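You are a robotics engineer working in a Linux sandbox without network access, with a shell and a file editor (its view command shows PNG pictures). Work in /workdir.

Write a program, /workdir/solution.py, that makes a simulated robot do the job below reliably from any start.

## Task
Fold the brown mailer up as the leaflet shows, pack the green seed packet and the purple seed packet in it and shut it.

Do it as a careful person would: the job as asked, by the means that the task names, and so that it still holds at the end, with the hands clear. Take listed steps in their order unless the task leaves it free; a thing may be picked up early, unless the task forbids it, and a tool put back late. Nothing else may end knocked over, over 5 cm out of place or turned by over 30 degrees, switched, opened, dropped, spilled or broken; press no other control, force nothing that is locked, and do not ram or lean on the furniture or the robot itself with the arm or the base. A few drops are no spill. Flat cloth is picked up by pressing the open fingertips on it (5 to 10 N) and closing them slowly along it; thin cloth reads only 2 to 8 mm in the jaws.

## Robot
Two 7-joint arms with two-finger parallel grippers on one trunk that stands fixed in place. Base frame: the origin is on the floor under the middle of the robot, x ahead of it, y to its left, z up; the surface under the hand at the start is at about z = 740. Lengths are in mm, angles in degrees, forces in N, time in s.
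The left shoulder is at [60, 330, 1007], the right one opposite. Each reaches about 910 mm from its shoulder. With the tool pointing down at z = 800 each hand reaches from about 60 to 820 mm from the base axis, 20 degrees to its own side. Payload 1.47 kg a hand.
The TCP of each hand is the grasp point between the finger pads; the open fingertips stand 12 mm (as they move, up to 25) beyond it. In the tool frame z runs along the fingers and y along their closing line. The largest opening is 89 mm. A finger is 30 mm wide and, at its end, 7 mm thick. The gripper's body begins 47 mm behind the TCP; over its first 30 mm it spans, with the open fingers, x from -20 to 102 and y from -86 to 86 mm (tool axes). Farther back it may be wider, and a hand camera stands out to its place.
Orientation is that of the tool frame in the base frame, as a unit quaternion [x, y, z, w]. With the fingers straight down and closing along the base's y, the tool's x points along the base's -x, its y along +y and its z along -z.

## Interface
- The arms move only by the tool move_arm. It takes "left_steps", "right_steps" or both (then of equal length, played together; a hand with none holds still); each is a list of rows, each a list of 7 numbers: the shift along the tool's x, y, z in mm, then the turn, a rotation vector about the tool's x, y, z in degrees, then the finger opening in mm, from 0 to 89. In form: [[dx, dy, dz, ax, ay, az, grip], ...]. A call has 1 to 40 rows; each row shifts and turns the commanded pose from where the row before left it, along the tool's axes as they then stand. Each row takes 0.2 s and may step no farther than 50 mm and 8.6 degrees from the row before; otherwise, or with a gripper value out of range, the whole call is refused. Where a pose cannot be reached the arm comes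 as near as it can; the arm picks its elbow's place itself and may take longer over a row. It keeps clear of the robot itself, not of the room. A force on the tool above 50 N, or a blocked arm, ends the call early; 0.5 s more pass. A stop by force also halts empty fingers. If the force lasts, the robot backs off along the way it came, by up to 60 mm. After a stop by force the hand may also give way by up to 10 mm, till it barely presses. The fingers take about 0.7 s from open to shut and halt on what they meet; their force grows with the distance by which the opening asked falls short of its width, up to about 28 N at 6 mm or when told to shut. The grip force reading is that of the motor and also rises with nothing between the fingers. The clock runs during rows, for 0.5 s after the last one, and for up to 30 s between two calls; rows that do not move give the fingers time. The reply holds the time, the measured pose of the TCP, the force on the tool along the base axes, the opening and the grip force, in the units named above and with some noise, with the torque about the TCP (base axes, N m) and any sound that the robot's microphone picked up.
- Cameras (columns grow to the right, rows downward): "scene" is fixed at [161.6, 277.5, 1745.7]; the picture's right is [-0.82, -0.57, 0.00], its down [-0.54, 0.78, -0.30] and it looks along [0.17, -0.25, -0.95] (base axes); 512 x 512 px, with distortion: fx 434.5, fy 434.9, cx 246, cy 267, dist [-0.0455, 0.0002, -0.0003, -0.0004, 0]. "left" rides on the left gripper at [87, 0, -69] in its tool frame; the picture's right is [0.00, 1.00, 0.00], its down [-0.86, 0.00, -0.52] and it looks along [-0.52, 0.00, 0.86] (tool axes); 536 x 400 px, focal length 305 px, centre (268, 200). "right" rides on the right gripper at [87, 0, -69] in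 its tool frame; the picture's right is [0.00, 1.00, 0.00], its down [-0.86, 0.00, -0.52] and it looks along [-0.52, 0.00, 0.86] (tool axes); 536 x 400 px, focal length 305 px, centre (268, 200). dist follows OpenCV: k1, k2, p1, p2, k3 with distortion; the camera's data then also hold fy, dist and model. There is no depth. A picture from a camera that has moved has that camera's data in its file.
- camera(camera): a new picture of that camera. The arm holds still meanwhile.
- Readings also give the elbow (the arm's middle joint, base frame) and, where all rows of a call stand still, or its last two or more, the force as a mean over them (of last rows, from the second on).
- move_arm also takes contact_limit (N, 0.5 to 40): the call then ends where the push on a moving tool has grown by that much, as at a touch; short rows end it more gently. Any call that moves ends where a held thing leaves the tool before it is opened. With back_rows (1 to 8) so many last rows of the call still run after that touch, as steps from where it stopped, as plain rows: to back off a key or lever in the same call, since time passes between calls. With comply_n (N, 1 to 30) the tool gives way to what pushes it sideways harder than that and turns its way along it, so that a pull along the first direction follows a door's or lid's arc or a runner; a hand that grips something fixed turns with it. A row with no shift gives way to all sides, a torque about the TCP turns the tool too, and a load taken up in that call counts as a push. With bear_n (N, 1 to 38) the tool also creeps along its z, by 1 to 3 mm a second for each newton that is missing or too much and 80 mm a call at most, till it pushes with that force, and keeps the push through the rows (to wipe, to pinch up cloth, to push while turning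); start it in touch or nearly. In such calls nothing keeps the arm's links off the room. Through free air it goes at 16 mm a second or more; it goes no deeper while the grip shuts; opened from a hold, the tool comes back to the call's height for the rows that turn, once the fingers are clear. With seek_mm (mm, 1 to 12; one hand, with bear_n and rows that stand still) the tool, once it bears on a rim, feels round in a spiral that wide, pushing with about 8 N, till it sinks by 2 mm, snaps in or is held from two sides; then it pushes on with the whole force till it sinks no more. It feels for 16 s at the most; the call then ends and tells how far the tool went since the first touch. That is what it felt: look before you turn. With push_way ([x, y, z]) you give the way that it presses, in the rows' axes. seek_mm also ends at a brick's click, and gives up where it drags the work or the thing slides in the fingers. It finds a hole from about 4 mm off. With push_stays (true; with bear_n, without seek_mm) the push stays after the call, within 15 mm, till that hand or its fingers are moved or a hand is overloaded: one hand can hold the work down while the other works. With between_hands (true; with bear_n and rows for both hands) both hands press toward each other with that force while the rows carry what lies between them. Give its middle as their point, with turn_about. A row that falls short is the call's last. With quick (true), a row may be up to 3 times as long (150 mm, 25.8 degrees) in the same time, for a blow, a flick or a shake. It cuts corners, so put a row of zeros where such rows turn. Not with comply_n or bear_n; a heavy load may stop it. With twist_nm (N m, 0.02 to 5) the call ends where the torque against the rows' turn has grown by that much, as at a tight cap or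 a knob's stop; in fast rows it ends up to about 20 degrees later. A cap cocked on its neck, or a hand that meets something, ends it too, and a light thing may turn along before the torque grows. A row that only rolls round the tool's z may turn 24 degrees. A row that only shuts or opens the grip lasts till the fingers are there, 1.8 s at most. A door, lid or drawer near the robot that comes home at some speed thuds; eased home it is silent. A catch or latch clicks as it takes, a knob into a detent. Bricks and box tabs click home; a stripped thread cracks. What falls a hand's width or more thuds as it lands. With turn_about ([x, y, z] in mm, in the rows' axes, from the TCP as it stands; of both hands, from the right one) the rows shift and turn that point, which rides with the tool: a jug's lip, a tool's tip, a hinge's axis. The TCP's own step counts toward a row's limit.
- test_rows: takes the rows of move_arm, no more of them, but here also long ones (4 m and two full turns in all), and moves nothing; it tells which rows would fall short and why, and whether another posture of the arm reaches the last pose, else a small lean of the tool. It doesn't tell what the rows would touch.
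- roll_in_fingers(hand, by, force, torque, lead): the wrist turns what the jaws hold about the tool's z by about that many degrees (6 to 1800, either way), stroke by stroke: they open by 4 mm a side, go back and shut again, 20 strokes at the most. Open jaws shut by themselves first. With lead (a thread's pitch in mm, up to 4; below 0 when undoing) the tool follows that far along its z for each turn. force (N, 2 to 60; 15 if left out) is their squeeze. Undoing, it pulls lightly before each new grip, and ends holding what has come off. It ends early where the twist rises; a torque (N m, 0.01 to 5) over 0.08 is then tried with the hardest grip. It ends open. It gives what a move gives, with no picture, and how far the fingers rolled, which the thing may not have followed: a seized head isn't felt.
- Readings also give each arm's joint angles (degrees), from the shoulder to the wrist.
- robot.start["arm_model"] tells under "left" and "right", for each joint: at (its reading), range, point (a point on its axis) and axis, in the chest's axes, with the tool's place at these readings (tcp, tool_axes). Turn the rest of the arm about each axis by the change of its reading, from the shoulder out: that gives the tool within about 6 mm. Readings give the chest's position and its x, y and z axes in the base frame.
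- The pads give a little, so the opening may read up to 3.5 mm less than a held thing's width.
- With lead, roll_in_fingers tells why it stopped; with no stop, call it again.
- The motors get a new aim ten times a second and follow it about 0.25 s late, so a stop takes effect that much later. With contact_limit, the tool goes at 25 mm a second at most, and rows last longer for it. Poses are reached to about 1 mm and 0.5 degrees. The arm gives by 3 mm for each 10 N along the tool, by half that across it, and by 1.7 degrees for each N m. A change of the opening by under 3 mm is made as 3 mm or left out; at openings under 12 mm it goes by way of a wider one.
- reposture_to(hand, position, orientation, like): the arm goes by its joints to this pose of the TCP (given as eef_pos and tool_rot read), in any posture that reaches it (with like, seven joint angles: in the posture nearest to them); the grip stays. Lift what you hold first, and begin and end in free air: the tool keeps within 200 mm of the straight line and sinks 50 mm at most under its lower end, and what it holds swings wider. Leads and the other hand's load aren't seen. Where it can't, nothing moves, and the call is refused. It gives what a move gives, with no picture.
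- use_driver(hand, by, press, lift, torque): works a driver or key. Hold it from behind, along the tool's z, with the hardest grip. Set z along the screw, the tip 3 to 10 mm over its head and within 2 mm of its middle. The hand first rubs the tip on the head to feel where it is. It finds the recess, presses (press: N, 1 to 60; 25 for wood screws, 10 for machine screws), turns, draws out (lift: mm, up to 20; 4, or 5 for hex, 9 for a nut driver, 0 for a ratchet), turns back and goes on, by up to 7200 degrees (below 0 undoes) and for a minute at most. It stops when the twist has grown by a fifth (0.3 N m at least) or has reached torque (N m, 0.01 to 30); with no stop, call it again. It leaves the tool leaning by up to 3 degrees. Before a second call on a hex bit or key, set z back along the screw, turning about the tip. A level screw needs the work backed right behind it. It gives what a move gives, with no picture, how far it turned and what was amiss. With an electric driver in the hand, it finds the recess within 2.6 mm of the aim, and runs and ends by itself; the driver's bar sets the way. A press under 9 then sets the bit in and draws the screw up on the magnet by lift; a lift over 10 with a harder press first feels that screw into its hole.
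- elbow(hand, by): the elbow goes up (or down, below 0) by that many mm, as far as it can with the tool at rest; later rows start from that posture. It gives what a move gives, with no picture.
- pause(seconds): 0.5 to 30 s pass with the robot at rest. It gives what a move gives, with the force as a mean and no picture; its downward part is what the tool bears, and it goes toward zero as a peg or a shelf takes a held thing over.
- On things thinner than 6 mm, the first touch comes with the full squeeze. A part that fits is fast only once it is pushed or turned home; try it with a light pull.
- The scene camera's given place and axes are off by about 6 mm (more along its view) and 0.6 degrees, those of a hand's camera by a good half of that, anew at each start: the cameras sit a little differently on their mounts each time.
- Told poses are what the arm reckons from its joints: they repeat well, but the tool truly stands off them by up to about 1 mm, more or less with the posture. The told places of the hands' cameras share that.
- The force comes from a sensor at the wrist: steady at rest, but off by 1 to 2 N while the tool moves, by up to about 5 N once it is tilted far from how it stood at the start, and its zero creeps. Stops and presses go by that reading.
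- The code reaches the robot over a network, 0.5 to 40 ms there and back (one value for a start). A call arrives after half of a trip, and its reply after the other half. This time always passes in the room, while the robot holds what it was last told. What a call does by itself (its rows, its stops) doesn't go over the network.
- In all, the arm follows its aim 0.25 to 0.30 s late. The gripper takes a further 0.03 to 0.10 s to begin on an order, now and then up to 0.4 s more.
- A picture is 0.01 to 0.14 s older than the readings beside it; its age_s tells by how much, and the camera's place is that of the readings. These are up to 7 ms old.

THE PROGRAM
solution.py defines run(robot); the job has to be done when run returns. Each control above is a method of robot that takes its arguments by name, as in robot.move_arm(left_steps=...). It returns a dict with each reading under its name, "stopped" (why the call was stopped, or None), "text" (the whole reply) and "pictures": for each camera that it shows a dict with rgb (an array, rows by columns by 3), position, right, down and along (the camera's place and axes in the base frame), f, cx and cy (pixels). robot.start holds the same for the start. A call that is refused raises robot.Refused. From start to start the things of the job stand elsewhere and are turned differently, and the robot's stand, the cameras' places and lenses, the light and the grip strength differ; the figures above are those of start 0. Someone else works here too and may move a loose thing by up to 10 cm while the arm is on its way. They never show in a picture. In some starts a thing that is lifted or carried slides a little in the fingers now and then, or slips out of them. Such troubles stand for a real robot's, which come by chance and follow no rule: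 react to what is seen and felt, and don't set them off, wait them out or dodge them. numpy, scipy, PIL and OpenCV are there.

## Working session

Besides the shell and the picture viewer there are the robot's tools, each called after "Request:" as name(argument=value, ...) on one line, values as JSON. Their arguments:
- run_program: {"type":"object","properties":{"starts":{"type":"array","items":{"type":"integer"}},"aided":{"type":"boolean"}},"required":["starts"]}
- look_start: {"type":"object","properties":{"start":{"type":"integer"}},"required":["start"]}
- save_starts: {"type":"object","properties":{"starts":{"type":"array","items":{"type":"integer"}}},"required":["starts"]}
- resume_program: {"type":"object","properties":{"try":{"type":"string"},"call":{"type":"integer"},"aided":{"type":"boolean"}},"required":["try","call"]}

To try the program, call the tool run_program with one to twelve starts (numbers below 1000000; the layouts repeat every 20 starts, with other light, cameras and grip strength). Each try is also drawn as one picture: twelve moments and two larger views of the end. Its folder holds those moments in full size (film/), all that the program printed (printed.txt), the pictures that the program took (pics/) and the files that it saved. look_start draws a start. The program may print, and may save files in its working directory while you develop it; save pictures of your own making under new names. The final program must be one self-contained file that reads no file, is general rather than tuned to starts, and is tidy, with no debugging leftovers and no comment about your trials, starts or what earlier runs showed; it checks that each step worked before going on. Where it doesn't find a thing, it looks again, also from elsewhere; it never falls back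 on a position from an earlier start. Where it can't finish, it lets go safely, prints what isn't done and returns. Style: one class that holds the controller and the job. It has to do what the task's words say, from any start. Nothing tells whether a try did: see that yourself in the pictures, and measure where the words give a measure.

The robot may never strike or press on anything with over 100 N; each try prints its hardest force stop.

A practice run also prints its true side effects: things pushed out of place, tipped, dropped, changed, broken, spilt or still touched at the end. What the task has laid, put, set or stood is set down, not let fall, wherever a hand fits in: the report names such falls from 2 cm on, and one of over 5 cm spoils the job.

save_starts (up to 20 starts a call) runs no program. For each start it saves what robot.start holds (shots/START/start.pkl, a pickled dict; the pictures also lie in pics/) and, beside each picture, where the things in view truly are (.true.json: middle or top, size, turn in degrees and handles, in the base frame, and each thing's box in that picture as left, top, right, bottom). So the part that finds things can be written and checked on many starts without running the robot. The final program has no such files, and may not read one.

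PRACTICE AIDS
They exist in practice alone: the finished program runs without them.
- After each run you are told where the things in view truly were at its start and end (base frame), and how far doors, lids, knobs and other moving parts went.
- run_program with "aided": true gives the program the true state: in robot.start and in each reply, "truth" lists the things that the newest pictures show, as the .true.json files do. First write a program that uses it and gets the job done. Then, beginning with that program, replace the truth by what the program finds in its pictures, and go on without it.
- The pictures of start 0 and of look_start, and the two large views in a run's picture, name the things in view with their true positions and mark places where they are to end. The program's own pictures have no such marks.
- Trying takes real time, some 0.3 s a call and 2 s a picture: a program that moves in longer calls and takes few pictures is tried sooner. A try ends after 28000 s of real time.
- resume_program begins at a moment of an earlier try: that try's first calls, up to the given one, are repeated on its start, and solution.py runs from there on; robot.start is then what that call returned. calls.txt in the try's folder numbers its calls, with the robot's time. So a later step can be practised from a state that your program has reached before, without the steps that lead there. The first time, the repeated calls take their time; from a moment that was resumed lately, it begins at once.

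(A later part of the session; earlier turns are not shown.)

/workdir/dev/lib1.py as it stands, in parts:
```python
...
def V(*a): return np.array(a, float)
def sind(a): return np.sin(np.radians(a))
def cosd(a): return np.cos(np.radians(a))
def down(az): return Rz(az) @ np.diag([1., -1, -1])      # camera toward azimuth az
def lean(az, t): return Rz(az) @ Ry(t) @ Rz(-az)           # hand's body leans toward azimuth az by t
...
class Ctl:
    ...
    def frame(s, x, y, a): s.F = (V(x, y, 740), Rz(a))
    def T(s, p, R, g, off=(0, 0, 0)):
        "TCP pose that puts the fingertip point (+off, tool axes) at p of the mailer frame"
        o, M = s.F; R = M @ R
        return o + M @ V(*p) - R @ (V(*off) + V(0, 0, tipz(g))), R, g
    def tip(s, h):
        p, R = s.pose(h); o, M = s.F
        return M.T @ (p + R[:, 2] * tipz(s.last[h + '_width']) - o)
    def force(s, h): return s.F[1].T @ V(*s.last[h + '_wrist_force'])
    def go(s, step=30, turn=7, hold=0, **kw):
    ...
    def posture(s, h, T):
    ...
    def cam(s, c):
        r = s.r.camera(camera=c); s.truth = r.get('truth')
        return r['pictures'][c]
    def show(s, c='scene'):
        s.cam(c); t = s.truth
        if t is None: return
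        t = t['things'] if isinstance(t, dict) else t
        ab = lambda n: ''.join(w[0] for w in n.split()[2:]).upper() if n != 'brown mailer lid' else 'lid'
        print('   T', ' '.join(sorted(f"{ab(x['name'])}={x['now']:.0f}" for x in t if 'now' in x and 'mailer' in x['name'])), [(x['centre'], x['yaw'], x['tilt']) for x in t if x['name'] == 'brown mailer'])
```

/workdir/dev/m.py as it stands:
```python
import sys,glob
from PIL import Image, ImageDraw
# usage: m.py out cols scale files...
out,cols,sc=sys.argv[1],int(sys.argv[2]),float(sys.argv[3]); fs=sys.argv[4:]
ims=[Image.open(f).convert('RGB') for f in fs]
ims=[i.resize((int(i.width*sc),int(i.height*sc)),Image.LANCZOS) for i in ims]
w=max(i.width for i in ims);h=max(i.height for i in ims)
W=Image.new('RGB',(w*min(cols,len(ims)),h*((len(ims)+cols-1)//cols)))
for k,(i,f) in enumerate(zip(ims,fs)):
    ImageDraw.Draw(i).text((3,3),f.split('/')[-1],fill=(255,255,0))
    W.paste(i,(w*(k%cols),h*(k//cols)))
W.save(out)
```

View /workdir/pics/a.png

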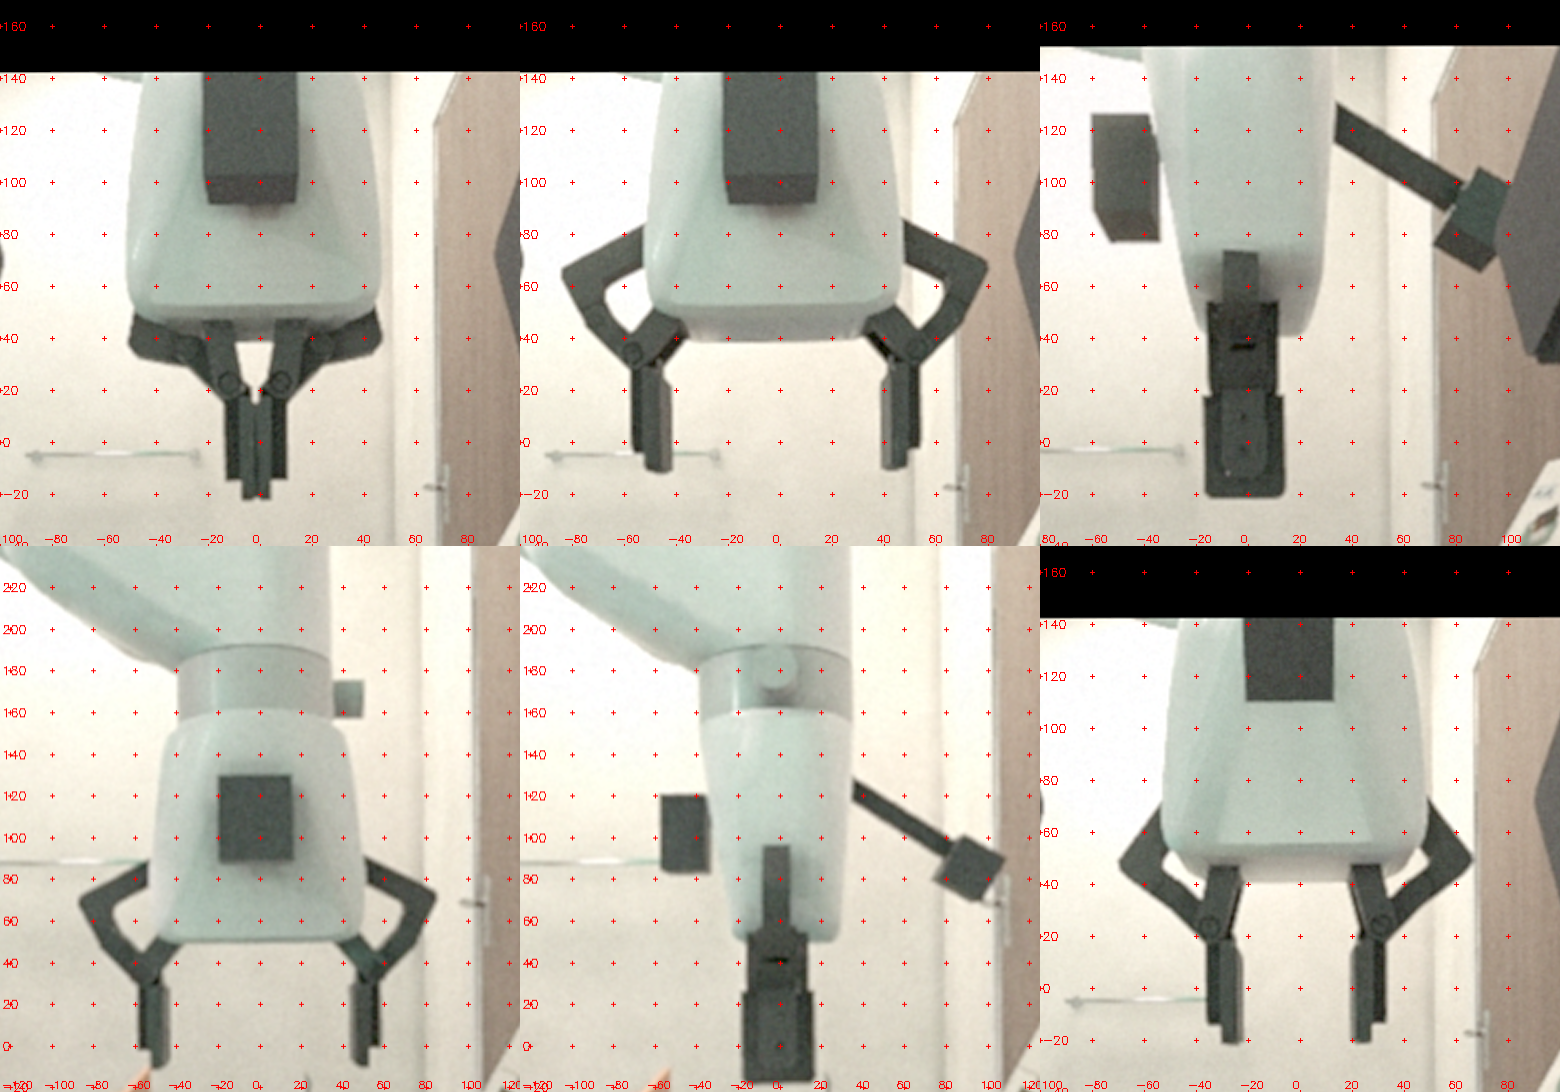

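```bash
cd /workdir && cat >> dev/lib1.py <<'EOF'
    def feel(s, h, p, R, g, d, dist, lim, off=(0, 0, 0), ds=1.0):
        "step from p along d until the force against d has grown by lim"
        d = V(*d); p = V(*p); v = s.verbose; s.verbose = False
        s.go(**{h: s.T(p, R, g, off)}, hold=2); f0 = s.force(h); log = []
        for i in range(1, int(dist / ds) + 1):
            s.go(**{h: s.T(p + d * i * ds, R, g, off)})
            f = -(s.force(h) - f0) @ d; log.append(f)
            if f > lim: break
        s.verbose = v
        print('feel', h, p + d * i * ds, 'tip', s.tip(h), np.array(log), s.force(h))
        return p + d * i * ds, f
EOF
cat > dev/e1.py <<'EOF'
def run(robot):
    c = Ctl(robot); c.frame(341, 143, 2.1)
    RL = lean(90, 20) @ down(90); RR = down(-90)
    c.posture('right', c.T((0, -215, 150), RR, 0))
    c.posture('left', c.T((0, 80, 150), RL, 0))
    RR = down(0)
    c.go(left=c.T((0, 40, 20), RL, 0), right=c.T((0, -220, 20), RR, 0), hold=3)
    c.feel('left', (0, 40, 12), RL, 0, (0, 0, -1), 15, 10)
    p, f = c.feel('right', (25, -218, 4), RR, 0, (0, 0, -1), 10, 2, ds=.5)
    p[2] += f * .3 + .3
    p, f = c.feel('right', p, RR, 0, (0, 1, 0), 20, 2.5, ds=.5)
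    r = -p[1] - 6 - 146
    for a in (5, 10, 20, 30, 40, 50):
        c.go(right=c.T((25, -146 - 6 - r * cosd(a), p[2] + r * sind(a)), RR, 0), step=3)
        c.show('right')
    c.show()
EOF
cat dev/lib1.py dev/e1.py > solution.py
```

```text
(no output)
```

Request:
run_program(starts=[7], aided=true)

```text
start 7: the program ran to its end; ended at 49 s after 51 calls; force stops 0; side effects: seed box is still touched; seed box right inner is still touched; picture: runs/006_start7/film.png
truly, at the start (base frame, mm): brown mailer middle [341.0, 143.0, 741.0], turned -88.0 degrees; seed packet middle [246.0, -74.0, 749.0], turned -6.0 degrees; brown mailer inside top [345.0, 143.0, 743.0], turned -88.0 degrees; seed packet middle [463.0, -40.0, 749.0], turned -101.0 degrees; drive brush middle [436.0, -173.0, 769.0], turned -90.0 degrees; brown mailer left back ear middle [416.0, 242.0, 741.0], turned to 0.0 degrees (shut 90.0, open 0.0); brown mailer left lid wing middle [495.0, 238.0, 741.0], turned to 0.0 degrees (shut 90.0, open 0.0); brown mailer left wall top middle [336.0, 286.0, 741.0], turned to -0.0 degrees (shut 90.0, open 0.0); brown mailer left inner wall middle [335.0, 319.0, 741.0], turned to -0.0 degrees (shut 90.0, open 0.0); brown mailer left outer wall middle [337.0, 252.0, 741.0], turned to -0.0 degrees (shut 90.0, open 0.0); short brush middle [420.0, -241.0, 769.0], turned -90.0 degrees; divider middle [395.0, 511.0, 789.0], turned 0.0 degrees; roller rest middle [420.0, -206.0, 747.0], turned -90.0 degrees; brown mailer back wall middle [421.0, 146.0, 741.0], turned to -0.0 degrees (shut 90.0, open 0.0); brown mailer lid middle [499.0, 149.0, 741.0], turned to -0.0 degrees (shut 90.0, open 0.0); brown mailer right inner wall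 middle [348.0, -33.0, 741.0], turned to -0.0 degrees (shut 90.0, open 0.0)
truly, at the end (base frame, mm): brown mailer middle [342.0, 143.0, 741.0], turned -88.0 degrees; seed packet middle [246.0, -74.0, 749.0], turned -6.0 degrees; brown mailer inside top [346.0, 144.0, 743.0], turned -88.0 degrees; seed packet middle [463.0, -40.0, 749.0], turned -101.0 degrees; brown mailer right inner wall middle [348.0, -22.0, 766.0], turned to 16.9 degrees (shut 90.0, open 0.0); brown mailer left outer wall middle [338.0, 252.0, 741.0], turned to 0.0 degrees (shut 90.0, open 0.0); brown mailer right wall top middle [347.0, 1.0, 743.0], turned to 29.2 degrees (shut 90.0, open 0.0); brown mailer left front ear middle [260.0, 237.0, 742.0], turned to 0.0 degrees (shut 90.0, open 0.0); brown mailer left back ear middle [416.0, 242.0, 741.0], turned to 0.0 degrees (shut 90.0, open 0.0); brown mailer front wall middle [263.0, 141.0, 742.0], turned to 0.0 degrees (shut 90.0, open 0.0); brown mailer back wall middle [421.0, 146.0, 741.0], turned to 0.0 degrees (shut 90.0, open 0.0); brown mailer left wall top middle [337.0, 286.0, 742.0], turned to -0.0 degrees (shut 90.0, open 0.0); brown mailer right outer wall middle [346.0, 35.0, 741.0], turned to -0.0 degrees (shut 90.0, open 0.0); brown mailer right back ear middle [423.0, 50.0, 742.0], turned to 0.0 degrees (shut 90.0, open 0.0); brown mailer left inner wall middle [336.0, 319.0, 742.0], turned to -0.0 degrees (shut 90.0, open 0.0); drive brush middle [436.0, -173.0, 769.0], turned -90.0 degrees
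truly, parts that move: brown mailer left back ear turns from 90 (shut) to 0 (open) degrees: 0 at the start, 0 to 0 on the way, 0 at the end; brown mailer left lid wing turns from 90 (shut) to 0 (open) degrees: 0 at the start, 0 to 0 on the way, 0 at the end; brown mailer left wall top turns from 90 (shut) to 0 (open) degrees: -0 at the start, -0 to -0 on the way, -0 at the end; brown mailer left inner wall turns from 90 (shut) to 0 (open) degrees: -0 at the start, -0 to -0 on the way, -0 at the end; brown mailer left outer wall turns from 90 (shut) to 0 (open) degrees: -0 at the start, -0 to -0 on the way, 0 at the end; brown mailer back wall turns from 90 (shut) to 0 (open) degrees: -0 at the start, -0 to -0 on the way, 0 at the end; brown mailer lid turns from 90 (shut) to 0 (open) degrees: -0 at the start, -0 to -0 on the way, -0 at the end; brown mailer right inner wall turns from 90 (shut) to 0 (open) degrees: -0 at the start, -0 to 16.9 on the way, 16.9 at the end
posture right [ 41.7 -11.9   0.1 138.8   0.   53.1 129.7] 0.0 [38.0, -11.9, 3.6, 138.7, 1.1, 53.2, 128.8] [0.  0.3 0.3] None
posture left [  6.9 -35.1  -0.2 159.6  24.3  54.8  84.9] 0.0 [6.1, -34.9, 0.6, 159.4, 24.9, 55.2, 84.3] [ 0.1 -0.3 -0.2] None
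15s l tip[ 0.3 39.8 21. ] e[ 0.4 -0.2  1. ] 0.2 F[-0.5  0.1 -0.1] w0.0 
15s r tip[   0.2 -219.6   20. ] e[ 0.3  0.4 -0. ] 0.2 F[-0.  -0.3  0.1] w0.0 
feel left [ 0. 40.  4.] tip [ 0.1 39.9  7.8] [-0.2 -0.2  0.  -0.1  0.   2.2  6.3 10.2] [-3.8  0.9 10.3]
feel right [  25. -218.   -1.] tip [  24.5 -217.9    0.3] [ 0.   0.1  0.   0.1  0.   0.  -0.2  0.6  0.6  2.5] [-0.4 -0.4  2.5]
feel right [  25.  -211.     0.1] tip [  25.1 -212.2    0.2] [-0.1 -0.1  0.1  0.1  0.2  0.   0.1 -0.1  0.1  0.1  0.2  1.6  1.6  2.6] [ 0.6 -2.6  1.4]
43s r tip[  24.9 -211.8    4.8] e[-0.  -0.9 -0.4] 0.3 F[-0.4 -1.6  0. ] w0.0 
   T BW=0 FW=0 LBE=0 LFE=0 LIW=-0 LOW=0 LWT=-0 RBE=-0 RIW=0 ROW=2 RWT=0 [([342.0, 143.0, 741.0], -88.0, 0)]
44s r tip[  25.2 -210.9   10. ] e[ 0.2 -0.8 -0.3] 0.1 F[-0.5 -2.9  0.2] w0.0 
   T BW=0 FW=0 LBE=0 LFE=0 LIW=-0 LOW=0 LWT=-0 RBE=-0 RIW=2 ROW=3 RWT=2 [([342.0, 143.0, 741.0], -88.0, 0)]
45s r tip[  25.2 -209.2   20.5] e[ 0.2 -1.6  0.3] 0.2 F[-0.4 -3.5  0.3] w0.0 
   T BW=0 FW=0 LBE=0 LFE=0 LIW=-0 LOW=0 LWT=-0 RBE=-0 RIW=5 ROW=4 RWT=5 [([342.0, 143.0, 741.0], -88.0, 0)]
47s r tip[  25.4 -204.6   30.3] e[ 0.4 -1.4  0.7] 0.4 F[ 0.5 -5.6  1.3] w0.0 
   T BW=0 FW=0 LBE=0 LFE=0 LIW=-0 LOW=0 LWT=-0 RBE=-0 RIW=11 ROW=3 RWT=11 [([342.0, 143.0, 741.0], -88.0, 0)]
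48s r tip[  25.2 -198.8   38.8] e[ 0.2 -1.5  0.8] 0.3 F[ 0.7 -5.   1.6] w0.0 
   T BW=0 FW=0 LBE=0 LFE=0 LIW=-0 LOW=0 LWT=-0 RBE=0 RIW=16 ROW=2 RWT=18 [([342.0, 143.0, 741.0], -88.0, 0)]
49s r tip[  25.6 -191.5   46.1] e[ 0.6 -1.4  0.8] 0.2 F[ 0.1 -4.5  2.6] w0.0 
   T BW=0 FW=0 LBE=0 LFE=0 LIW=-0 LOW=0 LWT=-0 RBE=0 RIW=17 ROW=-0 RWT=29 [([342.0, 143.0, 741.0], -88.0, 0)]
   T BW=0 FW=0 LBE=0 LFE=0 LIW=-0 LOW=0 LWT=-0 RBE=0 RIW=17 ROW=-0 RWT=29 [([342.0, 143.0, 741.0], -88.0, 0)]
```

```bash
cd /workdir && cat > dev/e1.py <<'EOF'
def run(robot):
    c = Ctl(robot); c.frame(341, 143, 2.1)
    RL = lean(60, 30) @ down(150); RR = down(-90)
    RL = lean(70, 30) @ down(-20)
    c.posture('right', c.T((-125, -40, 150), RR, 0))
    c.posture('left', c.T((35, 55, 150), RL, 0))
    c.go(left=c.T((35, 55, 20), RL, 0), right=c.T((-122, -40, 20), RR, 0), hold=3)
    c.feel('left', (35, 55, 9), RL, 0, (0, 0, -1), 15, 12)
    p, f = c.feel('right', (-120, -40, 3), RR, 0, (0, 0, -1), 10, 1.5, ds=.5)
    p[2] += f * .3 + .3
    p, f = c.feel('right', p, RR, 0, (1, 0, 0), 20, 2.5, ds=.5)
    r = -p[0] - 6 - 49
    c.go(right=[c.T((-49 - 6 - r * cosd(a), -40, p[2] + r * sind(a)), RR, 0) for a in range(5, 51, 5)], step=3)
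    c.show()
    def at(a, r=45):
        return c.T((-49 - 7.5 - r * cosd(a), -40, 1.5 + r * sind(a)), RR, 0)
    for a in (70, 90, 110, 130, 150, 165):
        c.go(right=[at(b) for b in range(50, a + 1, 5)], step=5, hold=3)
        c.show()
        c.go(right=[at(b) for b in range(a, 19, -5)], step=10, hold=3)
        c.show()
    robot.pause(seconds=20); c.show()
EOF
cat dev/lib1.py dev/e1.py > solution.py
```

```text
(no output)
```

Request:
run_program(starts=[7], aided=true)

```text
start 7: the program ran to its end; ended at 124 s after 65 calls; force stops 0; side effects: seed box is still touched; seed box back is still touched; picture: runs/007_start7/film.png
truly, at the start (base frame, mm): brown mailer middle [341.0, 143.0, 741.0], turned -88.0 degrees; seed packet middle [246.0, -74.0, 749.0], turned -6.0 degrees; brown mailer inside top [345.0, 143.0, 743.0], turned -88.0 degrees; seed packet middle [463.0, -40.0, 749.0], turned -101.0 degrees; drive brush middle [436.0, -173.0, 769.0], turned -90.0 degrees; brown mailer left back ear middle [416.0, 242.0, 741.0], turned to 0.0 degrees (shut 90.0, open 0.0); brown mailer left lid wing middle [495.0, 238.0, 741.0], turned to 0.0 degrees (shut 90.0, open 0.0); brown mailer left wall top middle [336.0, 286.0, 741.0], turned to -0.0 degrees (shut 90.0, open 0.0); brown mailer left inner wall middle [335.0, 319.0, 741.0], turned to -0.0 degrees (shut 90.0, open 0.0); brown mailer left outer wall middle [337.0, 252.0, 741.0], turned to -0.0 degrees (shut 90.0, open 0.0); short brush middle [420.0, -241.0, 769.0], turned -90.0 degrees; divider middle [395.0, 511.0, 789.0], turned 0.0 degrees; roller rest middle [420.0, -206.0, 747.0], turned -90.0 degrees; brown mailer back wall middle [421.0, 146.0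, 741.0], turned to -0.0 degrees (shut 90.0, open 0.0); brown mailer lid middle [499.0, 149.0, 741.0], turned to -0.0 degrees (shut 90.0, open 0.0); brown mailer right inner wall middle [348.0, -33.0, 741.0], turned to -0.0 degrees (shut 90.0, open 0.0)
truly, at the end (base frame, mm): brown mailer middle [343.0, 143.0, 741.0], turned -88.0 degrees; seed packet middle [246.0, -74.0, 749.0], turned -6.0 degrees; brown mailer inside top [347.0, 143.0, 743.0], turned -88.0 degrees; seed packet middle [463.0, -40.0, 749.0], turned -101.0 degrees; brown mailer left back ear middle [417.0, 242.0, 742.0], turned to 0.1 degrees (shut 90.0, open 0.0); brown mailer front wall middle [263.0, 141.0, 742.0], turned to -0.0 degrees (shut 90.0, open 0.0); brown mailer left outer wall middle [339.0, 252.0, 742.0], turned to 0.0 degrees (shut 90.0, open 0.0); brown mailer right front ear middle [268.0, 44.0, 742.0], turned to -0.0 degrees (shut 90.0, open 0.0); brown mailer back wall middle [422.0, 146.0, 741.0], turned to 0.0 degrees (shut 90.0, open 0.0); brown mailer left wall top middle [338.0, 286.0, 742.0], turned to -0.0 degrees (shut 90.0, open 0.0); brown mailer left inner wall middle [337.0, 319.0, 742.0], turned to -0.0 degrees (shut 90.0, open 0.0); brown mailer left lid wing middle [497.0, 237.0, 741.0], turned to 0.0 degrees (shut 90.0, open 0.0); brown mailer left front ear middle [261.0, 237.0, 741.0], turned to 0.0 degrees (shut 90.0, open 0.0); brown mailer right outer wall middle [346.0, 34.0, 742.0], turned to -0.0 degrees (shut 90.0, open 0.0); brown mailer lid middle [500.0, 148.0, 742.0], turned to -0.0 degrees (shut 90.0, open 0.0); brown mailer right wall top middle [347.0, 0.0, 742.0], turned to -0.0 degrees (shut 90.0, open 0.0)
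truly, parts that move: brown mailer left back ear turns from 90 (shut) to 0 (open) degrees: 0 at the start, 0 to 0.1 on the way, 0.1 at the end; brown mailer left lid wing turns from 90 (shut) to 0 (open) degrees: 0 at the start, 0 to 0 on the way, 0 at the end; brown mailer left wall top turns from 90 (shut) to 0 (open) degrees: -0 at the start, -0 to -0 on the way, -0 at the end; brown mailer left inner wall turns from 90 (shut) to 0 (open) degrees: -0 at the start, -0 to -0 on the way, -0 at the end; brown mailer left outer wall turns from 90 (shut) to 0 (open) degrees: -0 at the start, -0 to -0 on the way, 0 at the end; brown mailer back wall turns from 90 (shut) to 0 (open) degrees: -0 at the start, -0 to -0 on the way, 0 at the end; brown mailer lid turns from 90 (shut) to 0 (open) degrees: -0 at the start, -0 to -0 on the way, -0 at the end; brown mailer right inner wall turns from 90 (shut) to 0 (open) degrees: -0 at the start, -0 to -0 on the way, -0 at the end
0 LWT=-0 RFE=-0 ROW=0 RWT=-0 lid=-0 [([342.0, 143.0, 741.0], -88.0, 0)]
45s r tip[-72.7 -40.   43.6] e[-0.8  0.1 -0.2] 0.3 F[-0.3 -0.1  0. ] w0.0 
   T BW=0 FW=-0 LBE=0 LFE=0 LIW=-0 LLW=0 LOW=0 LWT=-0 RFE=-0 ROW=0 RWT=-0 lid=-0 [([342.0, 143.0, 741.0], -88.0, 0)]
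48s r tip[-99.2 -40.2  16.7] e[-0.3 -0.1 -0.2] 0.3 F[-0.1 -0.1  0.2] w0.0 
   T BW=0 FW=-0 LBE=0 LFE=0 LIW=-0 LLW=0 LOW=0 LWT=-0 RFE=-0 ROW=-0 RWT=-0 lid=-0 [([342.0, 143.0, 741.0], -88.0, 0)]
52s r tip[-56.7 -39.7  46.4] e[-0.2  0.5 -0.1] 0.3 F[-0.4  0.   0.3] w0.0 
   T BW=0 FW=-0 LBE=0 LFE=0 LIW=-0 LLW=0 LOW=0 LWT=-0 RFE=-0 ROW=-0 RWT=-0 lid=-0 [([342.0, 143.0, 741.0], -88.0, 0)]
56s r tip[-98.5 -39.8  16.3] e[ 0.4  0.3 -0.6] 0.3 F[-0.3  0.2  0. ] w0.0 
   T BW=0 FW=-0 LBE=0 LFE=0 LIW=-0 LLW=0 LOW=0 LWT=-0 RFE=-0 ROW=-0 RWT=-0 lid=-0 [([342.0, 143.0, 741.0], -88.0, 0)]
61s r tip[-41.4 -40.   43.4] e[-0.3  0.1 -0.4] 0.3 F[-0.1  0.   0.3] w0.0 
   T BW=0 FW=-0 LBE=0 LFE=0 LIW=-0 LLW=0 LOW=0 LWT=-0 RFE=-0 ROW=-0 RWT=-0 lid=-0 [([342.0, 143.0, 741.0], -88.0, 0)]
66s r tip[-99.1 -40.7  16.8] e[-0.3 -0.6 -0.1] 0.2 F[0.  0.  0.3] w0.0 
   T BW=0 FW=-0 LBE=0 LFE=0 LIW=-0 LLW=0 LOW=0 LWT=-0 RFE=-0 ROW=-0 RWT=-0 lid=-0 [([342.0, 143.0, 741.0], -88.0, 0)]
71s r tip[-27.6 -40.3  35.7] e[-0.  -0.2 -0.3] 0.2 F[-0.2 -0.2  0.2] w0.0 
   T BW=0 FW=-0 LBE=0 LFE=0 LIW=-0 LLW=0 LOW=0 LWT=-0 RBE=0 RFE=-0 ROW=-0 RWT=-0 [([342.0, 143.0, 741.0], -88.0, 0)]
77s r tip[-98.6 -39.8  16.2] e[ 0.2  0.3 -0.7] 0.2 F[-0.  -0.1  0.1] w0.0 
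   T BW=0 FW=-0 LBE=0 LFE=0 LIW=-0 LLW=0 LOW=0 LWT=-0 RFE=-0 ROW=-0 RWT=-0 lid=-0 [([342.0, 143.0, 741.0], -88.0, 0)]
83s r tip[-17.6 -40.   23. ] e[-0.   0.1 -1. ] 0.2 F[-0.4  0.1  0.3] w0.0 
   T BW=0 FW=-0 LBE=0 LFE=0 LIW=-0 LLW=0 LOW=0 LWT=-0 RBE=0 RFE=-0 ROW=-0 RWT=-0 [([342.0, 143.0, 741.0], -88.0, 0)]
90s r tip[-98.1 -40.1  16.3] e[ 0.7 -0.  -0.6] 0.2 F[-0.1 -0.1  0.4] w0.0 
   T BW=0 FW=-0 LBE=0 LFE=0 LIW=-0 LLW=0 LOW=0 LWT=-0 RFE=-0 ROW=-0 RWT=-0 lid=-0 [([342.0, 143.0, 741.0], -88.0, 0)]
96s r tip[-12.9 -40.3  12.8] e[ 0.1 -0.3 -0.4] 0.2 F[-0.1  0.2  0.3] w0.0 
   T BW=0 FW=-0 LBE=0 LFE=0 LIW=-0 LLW=0 LOW=0 LWT=-0 RBE=0 RFE=-0 ROW=-0 RWT=-0 [([342.0, 143.0, 741.0], -88.0, 0)]
104s r tip[-98.2 -40.5  16. ] e[ 0.5 -0.4 -0.9] 0.2 F[-0.2  0.1  0.6] w0.0 
   T BW=0 FW=-0 LBE=0 LFE=0 LIW=-0 LLW=0 LOW=0 LWT=-0 RFE=-0 ROW=-0 RWT=-0 lid=-0 [([342.0, 143.0, 741.0], -88.0, 0)]
   T BW=0 FW=-0 LBE=0 LFE=0 LIW=-0 LLW=0 LOW=0 LWT=-0 RFE=-0 ROW=-0 RWT=-0 lid=-0 [([343.0, 143.0, 741.0], -88.0, 0)]
```

```bash
cd /workdir && head -12 runs/007_start7/printed.txt; ls runs/007_start7/pics | head -20 | tr '\n' ' '; python3 dev/m.py pics/a.png 3 0.9 runs/007_start7/film/0[2-4]*
```

```text
posture right [ 69.7   1.    0.1 124.9  -0.   54.1 157.7] 0.0 [50.8, 1.0, 19.0, 124.8, -0.4, 54.3, 158.1] [ 0.1 -0.7 -0. ] None
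posture left [  3.4 -15.8  -0.1 145.3  32.9  63.  -33. ] 0.0 [3.9, -15.9, -0.6, 145.4, 32.8, 63.0, -33.0] [-0.2  0.2 -0.4] None
12s l tip[35.2 55.2 20.1] e[0.2 0.2 0.1] 0.1 F[-0.2 -0.4 -0.5] w0.0 
12s r tip[-122.2  -40.1   19.9] e[-0.1  0.  -0.1] 0.3 F[-0.1 -0.2  0.2] w0.0 
feel left [35. 55.  0.] tip [35.4 54.7  4.2] [-0.2 -0.2  0.   1.1  2.8  5.4  8.2 11.2 14.4] [-4.6  0.6 14.1]
feel right [-120.   -40.    -0.5] tip [-120.1  -39.4    0.4] [0.2 0.1 0.3 0.2 0.2 0.3 1.6] [ 0.1 -0.2  1.5]
feel right [-112.5  -40.     0.3] tip [-113.8  -40.3    2. ] [-0.2 -0.1 -0.1 -0.3 -0.2 -0.1 -0.2 -0.1 -0.1 -0.2  0.2  0.5  1.7  1.7  2.7] [-3.  -0.9  5. ]
43s r tip[-92.4 -40.   44.1] e[-0.4  0.1 -0.2] 0.3 F[-0.  -0.1  0.1] w0.0 
   T BW=0 FW=-0 LBE=0 LFE=0 LIW=-0 LLW=0 LOW=0 LWT=-0 RFE=-0 ROW=0 RWT=-0 lid=-0 [([342.0, 143.0, 741.0], -88.0, 0)]
45s r tip[-72.7 -40.   43.6] e[-0.8  0.1 -0.2] 0.3 F[-0.3 -0.1  0. ] w0.0 
   T BW=0 FW=-0 LBE=0 LFE=0 LIW=-0 LLW=0 LOW=0 LWT=-0 RFE=-0 ROW=0 RWT=-0 lid=-0 [([342.0, 143.0, 741.0], -88.0, 0)]
48s r tip[-99.2 -40.2  16.7] e[-0.3 -0.1 -0.2] 0.3 F[-0.1 -0.1  0.2] w0.0 
000_left.json 000_left.png 000_right.json 000_right.png 000_scene.json 000_scene.png 046_scene.json 046_scene.png 048_scene.json 048_scene.png 050_scene.json 050_scene.png 052_scene.json 052_scene.png 054_scene.json 054_scene.png 056_scene.json 056_scene.png 058_scene.json 058_scene.png 
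```

View /workdir/pics/a.png

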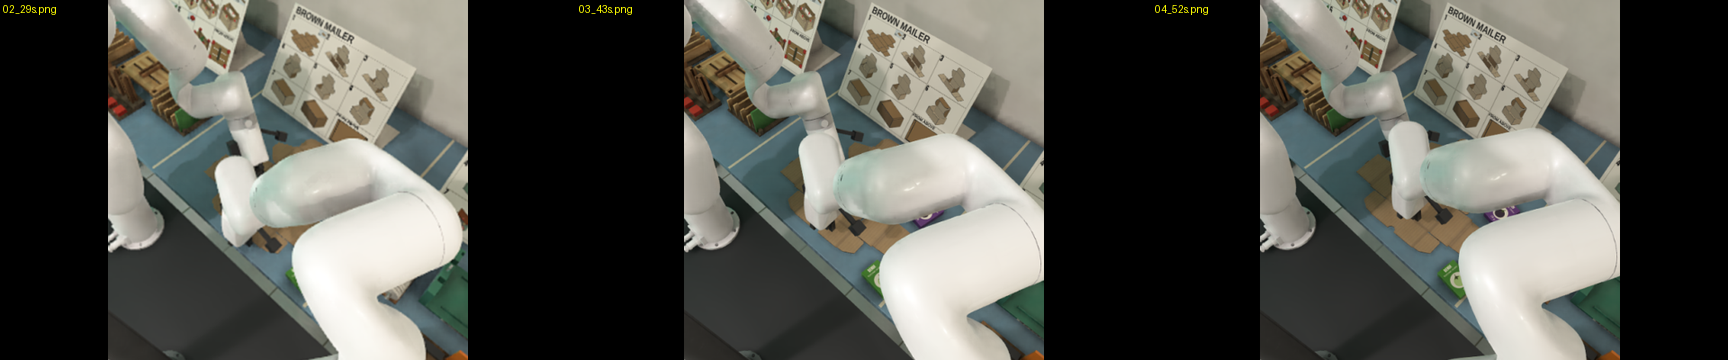

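```bash
cd /workdir && cat > dev/e1.py <<'EOF'
def run(robot):
    c = Ctl(robot); c.frame(341, 143, 2.1)
    RR = lean(180, 8) @ down(-90); W = 50
    RL = lean(70, 30) @ down(-20)
    off = (0, W / 2 * np.sign(RR[:, 1] @ V(-1, 0, 0)), 0)
    c.posture('right', c.T((-125, -40, 150), RR, 89))
    c.posture('left', c.T((35, 55, 150), RL, 0))
    c.go(left=c.T((35, 55, 20), RL, 0), right=c.T((-116, -40, 20), RR, W, off), hold=3)
    c.feel('left', (35, 55, 7), RL, 0, (0, 0, -1), 15, 10)
    p, f = c.feel('right', (-114, -40, 4), RR, W, (0, 0, -1), 10, 1.5, ds=.5, off=off)
    p[2] += f * .3 + .3
    p, f = c.feel('right', p, RR, W, (1, 0, 0), 20, 2.5, ds=.5, off=off)
    r = -p[0] - 49
    c.go(right=[c.T((-49 - r * cosd(a), -40, p[2] + r * sind(a)), RR, W, off) for a in range(5, 51, 5)], step=3)
    c.show()
    def at(a, r=48):
        return c.T((-49 - 1.5 * sind(a) - r * cosd(a), -40, 1.5 - 1.5 * cosd(a) + r * sind(a)), RR, W, off)
    c.verbose = False
    for a in (70, 90, 110, 130, 150, 165):
        c.go(right=[at(b) for b in range(50, a + 1, 5)], step=5, hold=3)
        print(a, c.last['right_mean force'], end=''); c.show()
        c.go(right=[at(b) for b in range(a, 19, -5)], step=10, hold=3)
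        print('back', c.last['right_mean force'], end=''); c.show()
    robot.pause(seconds=20); c.show()
EOF
sed -i 's/if .now. in x and .mailer. in x\[.name.\]/if abs(x.get("now", 0)) > .9 and "mailer" in x["name"]/' dev/lib1.py
cat dev/lib1.py dev/e1.py > solution.py
```

```text
(no output)
```

Request:
run_program(starts=[7], aided=true)

```text
start 7: the program ran to its end; ended at 123 s after 63 calls; force stops 0; side effects: seed box is still touched; seed box back is still touched; picture: runs/008_start7/film.png
truly, at the start (base frame, mm): brown mailer middle [341.0, 143.0, 741.0], turned -88.0 degrees; seed packet middle [246.0, -74.0, 749.0], turned -6.0 degrees; brown mailer inside top [345.0, 143.0, 743.0], turned -88.0 degrees; seed packet middle [463.0, -40.0, 749.0], turned -101.0 degrees; drive brush middle [436.0, -173.0, 769.0], turned -90.0 degrees; brown mailer left back ear middle [416.0, 242.0, 741.0], turned to 0.0 degrees (shut 90.0, open 0.0); brown mailer left lid wing middle [495.0, 238.0, 741.0], turned to 0.0 degrees (shut 90.0, open 0.0); brown mailer left wall top middle [336.0, 286.0, 741.0], turned to -0.0 degrees (shut 90.0, open 0.0); brown mailer left inner wall middle [335.0, 319.0, 741.0], turned to -0.0 degrees (shut 90.0, open 0.0); brown mailer left outer wall middle [337.0, 252.0, 741.0], turned to -0.0 degrees (shut 90.0, open 0.0); short brush middle [420.0, -241.0, 769.0], turned -90.0 degrees; divider middle [395.0, 511.0, 789.0], turned 0.0 degrees; roller rest middle [420.0, -206.0, 747.0], turned -90.0 degrees; brown mailer back wall middle [421.0, 146.0, 741.0], turned to -0.0 degrees (shut 90.0, open 0.0); brown mailer lid middle [499.0, 149.0, 741.0], turned to -0.0 degrees (shut 90.0, open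 0.0); brown mailer right inner wall middle [348.0, -33.0, 741.0], turned to -0.0 degrees (shut 90.0, open 0.0)
truly, at the end (base frame, mm): brown mailer middle [343.0, 143.0, 741.0], turned -88.0 degrees; brown mailer inside top [347.0, 143.0, 743.0], turned -88.0 degrees; seed packet middle [463.0, -40.0, 749.0], turned -101.0 degrees; brown mailer left back ear middle [417.0, 242.0, 742.0], turned to 0.0 degrees (shut 90.0, open 0.0); brown mailer front wall middle [264.0, 140.0, 742.0], turned to 0.8 degrees (shut 90.0, open 0.0); brown mailer left outer wall middle [339.0, 252.0, 742.0], turned to 0.0 degrees (shut 90.0, open 0.0); brown mailer right front ear middle [269.0, 44.0, 742.0], turned to -0.0 degrees (shut 90.0, open 0.0); brown mailer back wall middle [423.0, 146.0, 741.0], turned to 0.0 degrees (shut 90.0, open 0.0); brown mailer left wall top middle [337.0, 286.0, 742.0], turned to -0.0 degrees (shut 90.0, open 0.0); brown mailer right outer wall middle [348.0, 34.0, 742.0], turned to -0.0 degrees (shut 90.0, open 0.0); brown mailer left inner wall middle [336.0, 319.0, 742.0], turned to -0.0 degrees (shut 90.0, open 0.0); brown mailer left lid wing middle [497.0, 239.0, 741.0], turned to 0.0 degrees (shut 90.0, open 0.0); brown mailer left front ear middle [261.0, 236.0, 742.0], turned to 0.0 degrees (shut 90.0, open 0.0); brown mailer right wall top middle [349.0, 0.0, 742.0], turned to -0.0 degrees (shut 90.0, open 0.0); brown mailer lid middle [501.0, 150.0, 742.0], turned to -0.0 degrees (shut 90.0, open 0.0); brown mailer right back ear middle [425.0, 50.0, 742.0], turned to -0.0 degrees (shut 90.0, open 0.0)
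truly, parts that move: brown mailer left back ear turns from 90 (shut) to 0 (open) degrees: 0 at the start, 0 to 0 on the way, 0 at the end; brown mailer left lid wing turns from 90 (shut) to 0 (open) degrees: 0 at the start, 0 to 0 on the way, 0 at the end; brown mailer left wall top turns from 90 (shut) to 0 (open) degrees: -0 at the start, -0 to -0 on the way, -0 at the end; brown mailer left inner wall turns from 90 (shut) to 0 (open) degrees: -0 at the start, -0 to -0 on the way, -0 at the end; brown mailer left outer wall turns from 90 (shut) to 0 (open) degrees: -0 at the start, -0 to -0 on the way, 0 at the end; brown mailer back wall turns from 90 (shut) to 0 (open) degrees: -0 at the start, -0 to -0 on the way, 0 at the end; brown mailer lid turns from 90 (shut) to 0 (open) degrees: -0 at the start, -0 to -0 on the way, -0 at the end; brown mailer right inner wall turns from 90 (shut) to 0 (open) degrees: -0 at the start, -0 to -0 on the way, -0 at the end
posture right [ 72.9   0.3   0.1 128.8 -10.1  48.7 167.4] 0.0 [58.9, 0.3, 14.1, 128.7, -10.2, 48.8, 167.6] [0.1 0.3 0.2] None
posture left [  3.4 -15.8  -0.1 145.3  32.9  63.  -33. ] 0.0 [4.1, -16.0, -0.8, 145.4, 32.6, 62.9, -32.8] [-0.1  0.2  0.1] None
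12s l tip[34.9 55.2 20.2] e[-0.1  0.2  0.2] 0.1 F[-0.1 -0.4 -0.5] w0.0 
12s r tip[-91.5 -39.9  23.4] e[-0.2  0.1 -0.1] 0.2 F[-0.2 -0.2  0.2] w50.2 
feel left [35. 55.  1.] tip [35.3 55.   4.6] [ 0.   0.4  2.7  5.6  8.4 11.4] [-3.9  0.1 11. ]
feel right [-114.   -40.     0.5] tip [-89.5 -40.    4.3] [0.3 0.  0.1 0.1 0.1 0.3 2.4] [ 0.1 -0.8  2.3]
feel right [-106.   -40.     1.5] tip [-82.1 -40.9   4.7] [ 0.   0.   0.1 -0.1  0.2  0.2  0.   0.3  0.   0.2  0.1  1.3  1.6  2.3  2.3  2.6] [-2.7 -1.7  0.1]
41s r tip[-60.4 -39.9  47.8] e[ 0.5  0.1 -0.9] 0.2 F[-0.1  0.  -0.1] w50.2 
   T  [([343.0, 143.0, 741.0], -88.0, 0)]
70 [-0.17, -0.09, 0.02]   T  [([343.0, 143.0, 741.0], -88.0, 0)]
back [-0.19, -0.17, 0.29]   T  [([343.0, 143.0, 741.0], -88.0, 0)]
90 [-0.11, -0.16, 0.14]   T  [([343.0, 143.0, 741.0], -88.0, 0)]
back [-0.02, -0.12, 0.22]   T  [([343.0, 143.0, 741.0], -88.0, 0)]
110 [-0.21, -0.09, 0.01]   T  [([343.0, 143.0, 741.0], -88.0, 0)]
back [-0.27, -0.25, 0.24]   T  [([343.0, 143.0, 741.0], -88.0, 0)]
130 [-0.07, -0.21, 0.2]   T  [([343.0, 143.0, 741.0], -88.0, 0)]
back [-0.07, -0.12, 0.34]   T  [([343.0, 143.0, 741.0], -88.0, 0)]
150 [-0.29, -0.03, 0.24]   T  [([343.0, 143.0, 741.0], -88.0, 0)]
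back [-0.28, -0.2, 0.21]   T  [([343.0, 143.0, 741.0], -88.0, 0)]
165 [-0.19, -0.09, 0.36]   T  [([343.0, 143.0, 741.0], -88.0, 0)]
back [-0.04, 0.06, 0.25]   T  [([343.0, 143.0, 741.0], -88.0, 0)]
   T  [([343.0, 143.0, 741.0], -88.0, 0)]
```

```bash
cd /workdir && cat > dev/e1.py <<'EOF'
def run(robot):
    c = Ctl(robot); c.frame(341, 143, 2.1)
    RR = lean(180, 8) @ down(-90); W = 50; v = -30
    RL = lean(0, 30) @ down(180)
    off = (0, W / 2 * np.sign(RR[:, 1] @ V(-1, 0, 0)), 0)
    c.posture('right', c.T((-125, v, 150), RR, 89))
    c.posture('left', c.T((45, 15, 150), RL, 89))
    c.go(left=c.T((45, 15, 20), RL, 89), right=c.T((-116, v, 20), RR, W, off), hold=3)
    c.feel('left', (45, 15, 12), RL, 89, (0, 0, -1), 15, 15)
    p, f = c.feel('right', (-113, v, 3), RR, W, (0, 0, -1), 10, 1.5, ds=.5, off=off)
    p[2] += f * .3
    p, f = c.feel('right', p, RR, W, (1, 0, 0), 20, 4, ds=.5, off=off)
    r = -p[0] - 49
    c.cam('right')
    for a in (1, 2, 3, 4, 6, 10):
        c.go(right=c.T((-49 - r * cosd(a), v, p[2] + r * sind(a)), RR, W, off), step=3)
    c.show('right')
    c.go(right=[c.T((-49 - r * cosd(a), v, p[2] + r * sind(a)), RR, W, off) for a in range(15, 51, 5)], step=3)
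    c.show('right')
    def at(a, r=48):
        return c.T((-49 - 1.5 * sind(a) - r * cosd(a), v, 1.5 - 1.5 * cosd(a) + r * sind(a)), RR, W, off)
    c.verbose = False
    for a in (70, 90, 110, 130, 150):
        c.go(right=[at(b) for b in range(50, a + 1, 5)], step=5, hold=3)
        print(a, c.last['right_mean force'], end=''); c.show('right')
        c.go(right=[at(b) for b in range(a, 19, -5)], step=10, hold=3)
        print('back', c.last['right_mean force'], end=''); c.show('right')
    robot.pause(seconds=20); c.show('right')
EOF
cat dev/lib1.py dev/e1.py > solution.py
```

```text
(no output)
```

Request:
run_program(starts=[7], aided=true)

```text
start 7: the program ran to its end; ended at 112 s after 68 calls; force stops 0; side effects: seed box is still touched; seed box back is still touched; picture: runs/009_start7/film.png
truly, at the start (base frame, mm): brown mailer middle [341.0, 143.0, 741.0], turned -88.0 degrees; seed packet middle [246.0, -74.0, 749.0], turned -6.0 degrees; brown mailer inside top [345.0, 143.0, 743.0], turned -88.0 degrees; seed packet middle [463.0, -40.0, 749.0], turned -101.0 degrees; drive brush middle [436.0, -173.0, 769.0], turned -90.0 degrees; brown mailer left back ear middle [416.0, 242.0, 741.0], turned to 0.0 degrees (shut 90.0, open 0.0); brown mailer left lid wing middle [495.0, 238.0, 741.0], turned to 0.0 degrees (shut 90.0, open 0.0); brown mailer left wall top middle [336.0, 286.0, 741.0], turned to -0.0 degrees (shut 90.0, open 0.0); brown mailer left inner wall middle [335.0, 319.0, 741.0], turned to -0.0 degrees (shut 90.0, open 0.0); brown mailer left outer wall middle [337.0, 252.0, 741.0], turned to -0.0 degrees (shut 90.0, open 0.0); short brush middle [420.0, -241.0, 769.0], turned -90.0 degrees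; divider middle [395.0, 511.0, 789.0], turned 0.0 degrees; roller rest middle [420.0, -206.0, 747.0], turned -90.0 degrees; brown mailer back wall middle [421.0, 146.0, 741.0], turned to -0.0 degrees (shut 90.0, open 0.0); brown mailer lid middle [499.0, 149.0, 741.0], turned to -0.0 degrees (shut 90.0, open 0.0); brown mailer right inner wall middle [348.0, -33.0, 741.0], turned to -0.0 degrees (shut 90.0, open 0.0)
truly, at the end (base frame, mm): brown mailer middle [358.0, 143.0, 741.0], turned -85.0 degrees; seed packet middle [246.0, -74.0, 749.0], turned -6.0 degrees; brown mailer inside top [362.0, 143.0, 743.0], turned -85.0 degrees; seed packet middle [466.0, -40.0, 749.0], turned -100.0 degrees; brown mailer front wall middle [279.0, 135.0, 745.0], turned to 5.8 degrees (shut 90.0, open 0.0); brown mailer back wall middle [437.0, 151.0, 742.0], turned to 0.0 degrees (shut 90.0, open 0.0); brown mailer right front ear middle [289.0, 40.0, 744.0], turned to -0.0 degrees (shut 90.0, open 0.0); brown mailer left back ear middle [426.0, 246.0, 742.0], turned to 0.1 degrees (shut 90.0, open 0.0); brown mailer left outer wall middle [347.0, 251.0, 742.0], turned to 0.3 degrees (shut 90.0, open 0.0); brown mailer right back ear middle [445.0, 55.0, 742.0], turned to 0.2 degrees (shut 90.0, open 0.0); brown mailer lid middle [514.0, 158.0, 742.0], turned to -0.0 degrees (shut 90.0, open 0.0); brown mailer left front ear middle [271.0, 231.0, 744.0], turned to -0.0 degrees (shut 90.0, open 0.0); brown mailer right outer wall middle [368.0, 34.0, 742.0], turned to 0.3 degrees (shut 90.0, open 0.0); brown mailer left wall top middle [344.0, 285.0, 742.0], turned to -0.0 degrees (shut 90.0, open 0.0); brown mailer left lid wing middle [506.0, 247.0, 742.0], turned to 0.0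 degrees (shut 90.0, open 0.0); brown mailer right wall top middle [371.0, 1.0, 742.0], turned to -0.0 degrees (shut 90.0, open 0.0)
truly, parts that move: brown mailer left back ear turns from 90 (shut) to 0 (open) degrees: 0 at the start, 0 to 0.1 on the way, 0.1 at the end; brown mailer left lid wing turns from 90 (shut) to 0 (open) degrees: 0 at the start, 0 to 0 on the way, 0 at the end; brown mailer left wall top turns from 90 (shut) to 0 (open) degrees: -0 at the start, -0 to -0 on the way, -0 at the end; brown mailer left inner wall turns from 90 (shut) to 0 (open) degrees: -0 at the start, -0 to -0 on the way, -0 at the end; brown mailer left outer wall turns from 90 (shut) to 0 (open) degrees: -0 at the start, -0 to 1.3 on the way, 0.3 at the end; brown mailer back wall turns from 90 (shut) to 0 (open) degrees: -0 at the start, -0 to 11 on the way, 0 at the end; brown mailer lid turns from 90 (shut) to 0 (open) degrees: -0 at the start, -0 to 0.2 on the way, -0 at the end; brown mailer right inner wall turns from 90 (shut) to 0 (open) degrees: -0 at the start, -0 to -0 on the way, -0 at the end
posture right [ 73.3   2.    0.1 126.8 -10.1  49.1 167.8] 0.0 [53.3, 2.1, 20.1, 126.7, -10.7, 49.3, 168.1] [ 0.3 -0.5  0.2] None
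posture left [  20.3    8.4   -0.1  117.7   11.1   82.2 -161.9] 0.0 [19.4, 8.3, 0.9, 117.9, 10.9, 82.0, -161.9] [-0.1 -0.1 -0.8] None
11s l tip[45.  14.8 19.7] e[-0.  -0.2 -0.3] 0.1 F[ 0.8 -1.1 -0.4] w88.9 
11s r tip[-91.6 -30.2  23.3] e[-0.3 -0.3 -0.2] 0.2 F[-0.  -0.3  0. ] w50.2 
feel left [45. 15.  4.] tip [45.4 14.8  9.9] [-0.1  1.2  3.1  5.6  8.8 11.7 14.5 17.6] [-4.9  1.6 17.1]
feel right [-113.  -30.    0.] tip [-88.5 -30.    4.8] [0.1 0.2 0.2 0.7 0.8 2.8] [-0.1 -0.9  2.6]
feel right [-105.   -30.     0.8] tip [-82.6 -29.8   4.4] [-0.1  0.5  0.3  1.3  1.5  1.4  1.8  2.1  2.   2.3  2.   2.3  2.8  2.8  3.7  4.7] [-4.6 -0.2  3.9]
37s r tip[-82.5 -30.1   4.3] e[-2.  -0.1 -1.2] 0.5 F[-4.3  0.2  2.1] w51.3 
38s r tip[-82.4 -30.3   4.4] e[-2.  -0.3 -2. ] 0.5 F[-3.6 -0.2  0.4] w50.9 
38s r tip[-82.4 -30.6   5.7] e[-2.1 -0.6 -1.7] 0.4 F[-3.3  0.  -0.2] w50.9 
39s r tip[-82.2 -30.7   6.6] e[-1.9 -0.6 -1.8] 0.4 F[-3.3  0.1 -0.1] w50.9 
40s r tip[-82.  -30.8   8.4] e[-1.9 -0.7 -1.9] 0.4 F[-3.3  0.1 -0.4] w50.9 
41s r tip[-81.6 -30.9  12.5] e[-2.1 -0.8 -1.7] 0.4 F[-2.9  0.6 -0.4] w50.9 
   T BW=3 [([343.0, 143.0, 744.0], -88.0, 3)]
45s r tip[-68.5 -32.   44.5] e[-7.7 -1.8 -3.1] 1.5 F[-11.7  -3.3   1.7] w52.8 
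   T BW=11 FW=10 LOW=1 ROW=1 [([349.0, 143.0, 751.0], -87.0, 11)]
70 [-5.09, -1.82, 1.22]   T FW=6 [([360.0, 144.0, 741.0], -85.0, 0)]
back [-0.12, -0.06, 0.16]   T FW=6 [([359.0, 144.0, 741.0], -85.0, 0)]
90 [-0.15, 0.0, 0.21]   T FW=6 [([359.0, 144.0, 741.0], -85.0, 0)]
back [-0.12, 0.04, 0.18]   T FW=6 [([359.0, 144.0, 741.0], -85.0, 0)]
110 [-0.03, -0.06, 0.14]   T FW=6 [([359.0, 144.0, 741.0], -85.0, 0)]
back [-0.18, -0.16, 0.09]   T FW=6 [([359.0, 144.0, 741.0], -85.0, 0)]
130 [-0.26, -0.14, 1.22]   T FW=6 [([359.0, 144.0, 741.0], -85.0, 0)]
back [-0.22, -0.14, 0.09]   T FW=6 [([359.0, 144.0, 741.0], -85.0, 0)]
150 [-11.83, -3.65, 18.9]   T FW=6 [([359.0, 144.0, 741.0], -85.0, 0)]
back [-0.2, 0.0, 0.34]   T FW=6 [([358.0, 143.0, 741.0], -85.0, 0)]
   T FW=6 [([358.0, 143.0, 741.0], -85.0, 0)]
```

```bash
cd /workdir && sed -i 's/(45, 15, /(15, 15, /g; s/(15, 15, 12)/(15, 15, 11)/; s/for a in (1, 2, 3, 4, 6, 10)/for a in (2, 4, 10)/; s/(1, 0, 0), 20, 4,/(1, 0, 0), 20, 3.5,/; s/p\[2\] += f \* .3$/p[2] += f * .3 + .3/' dev/e1.py && cat dev/lib1.py dev/e1.py > solution.py
```

```text
(no output)
```

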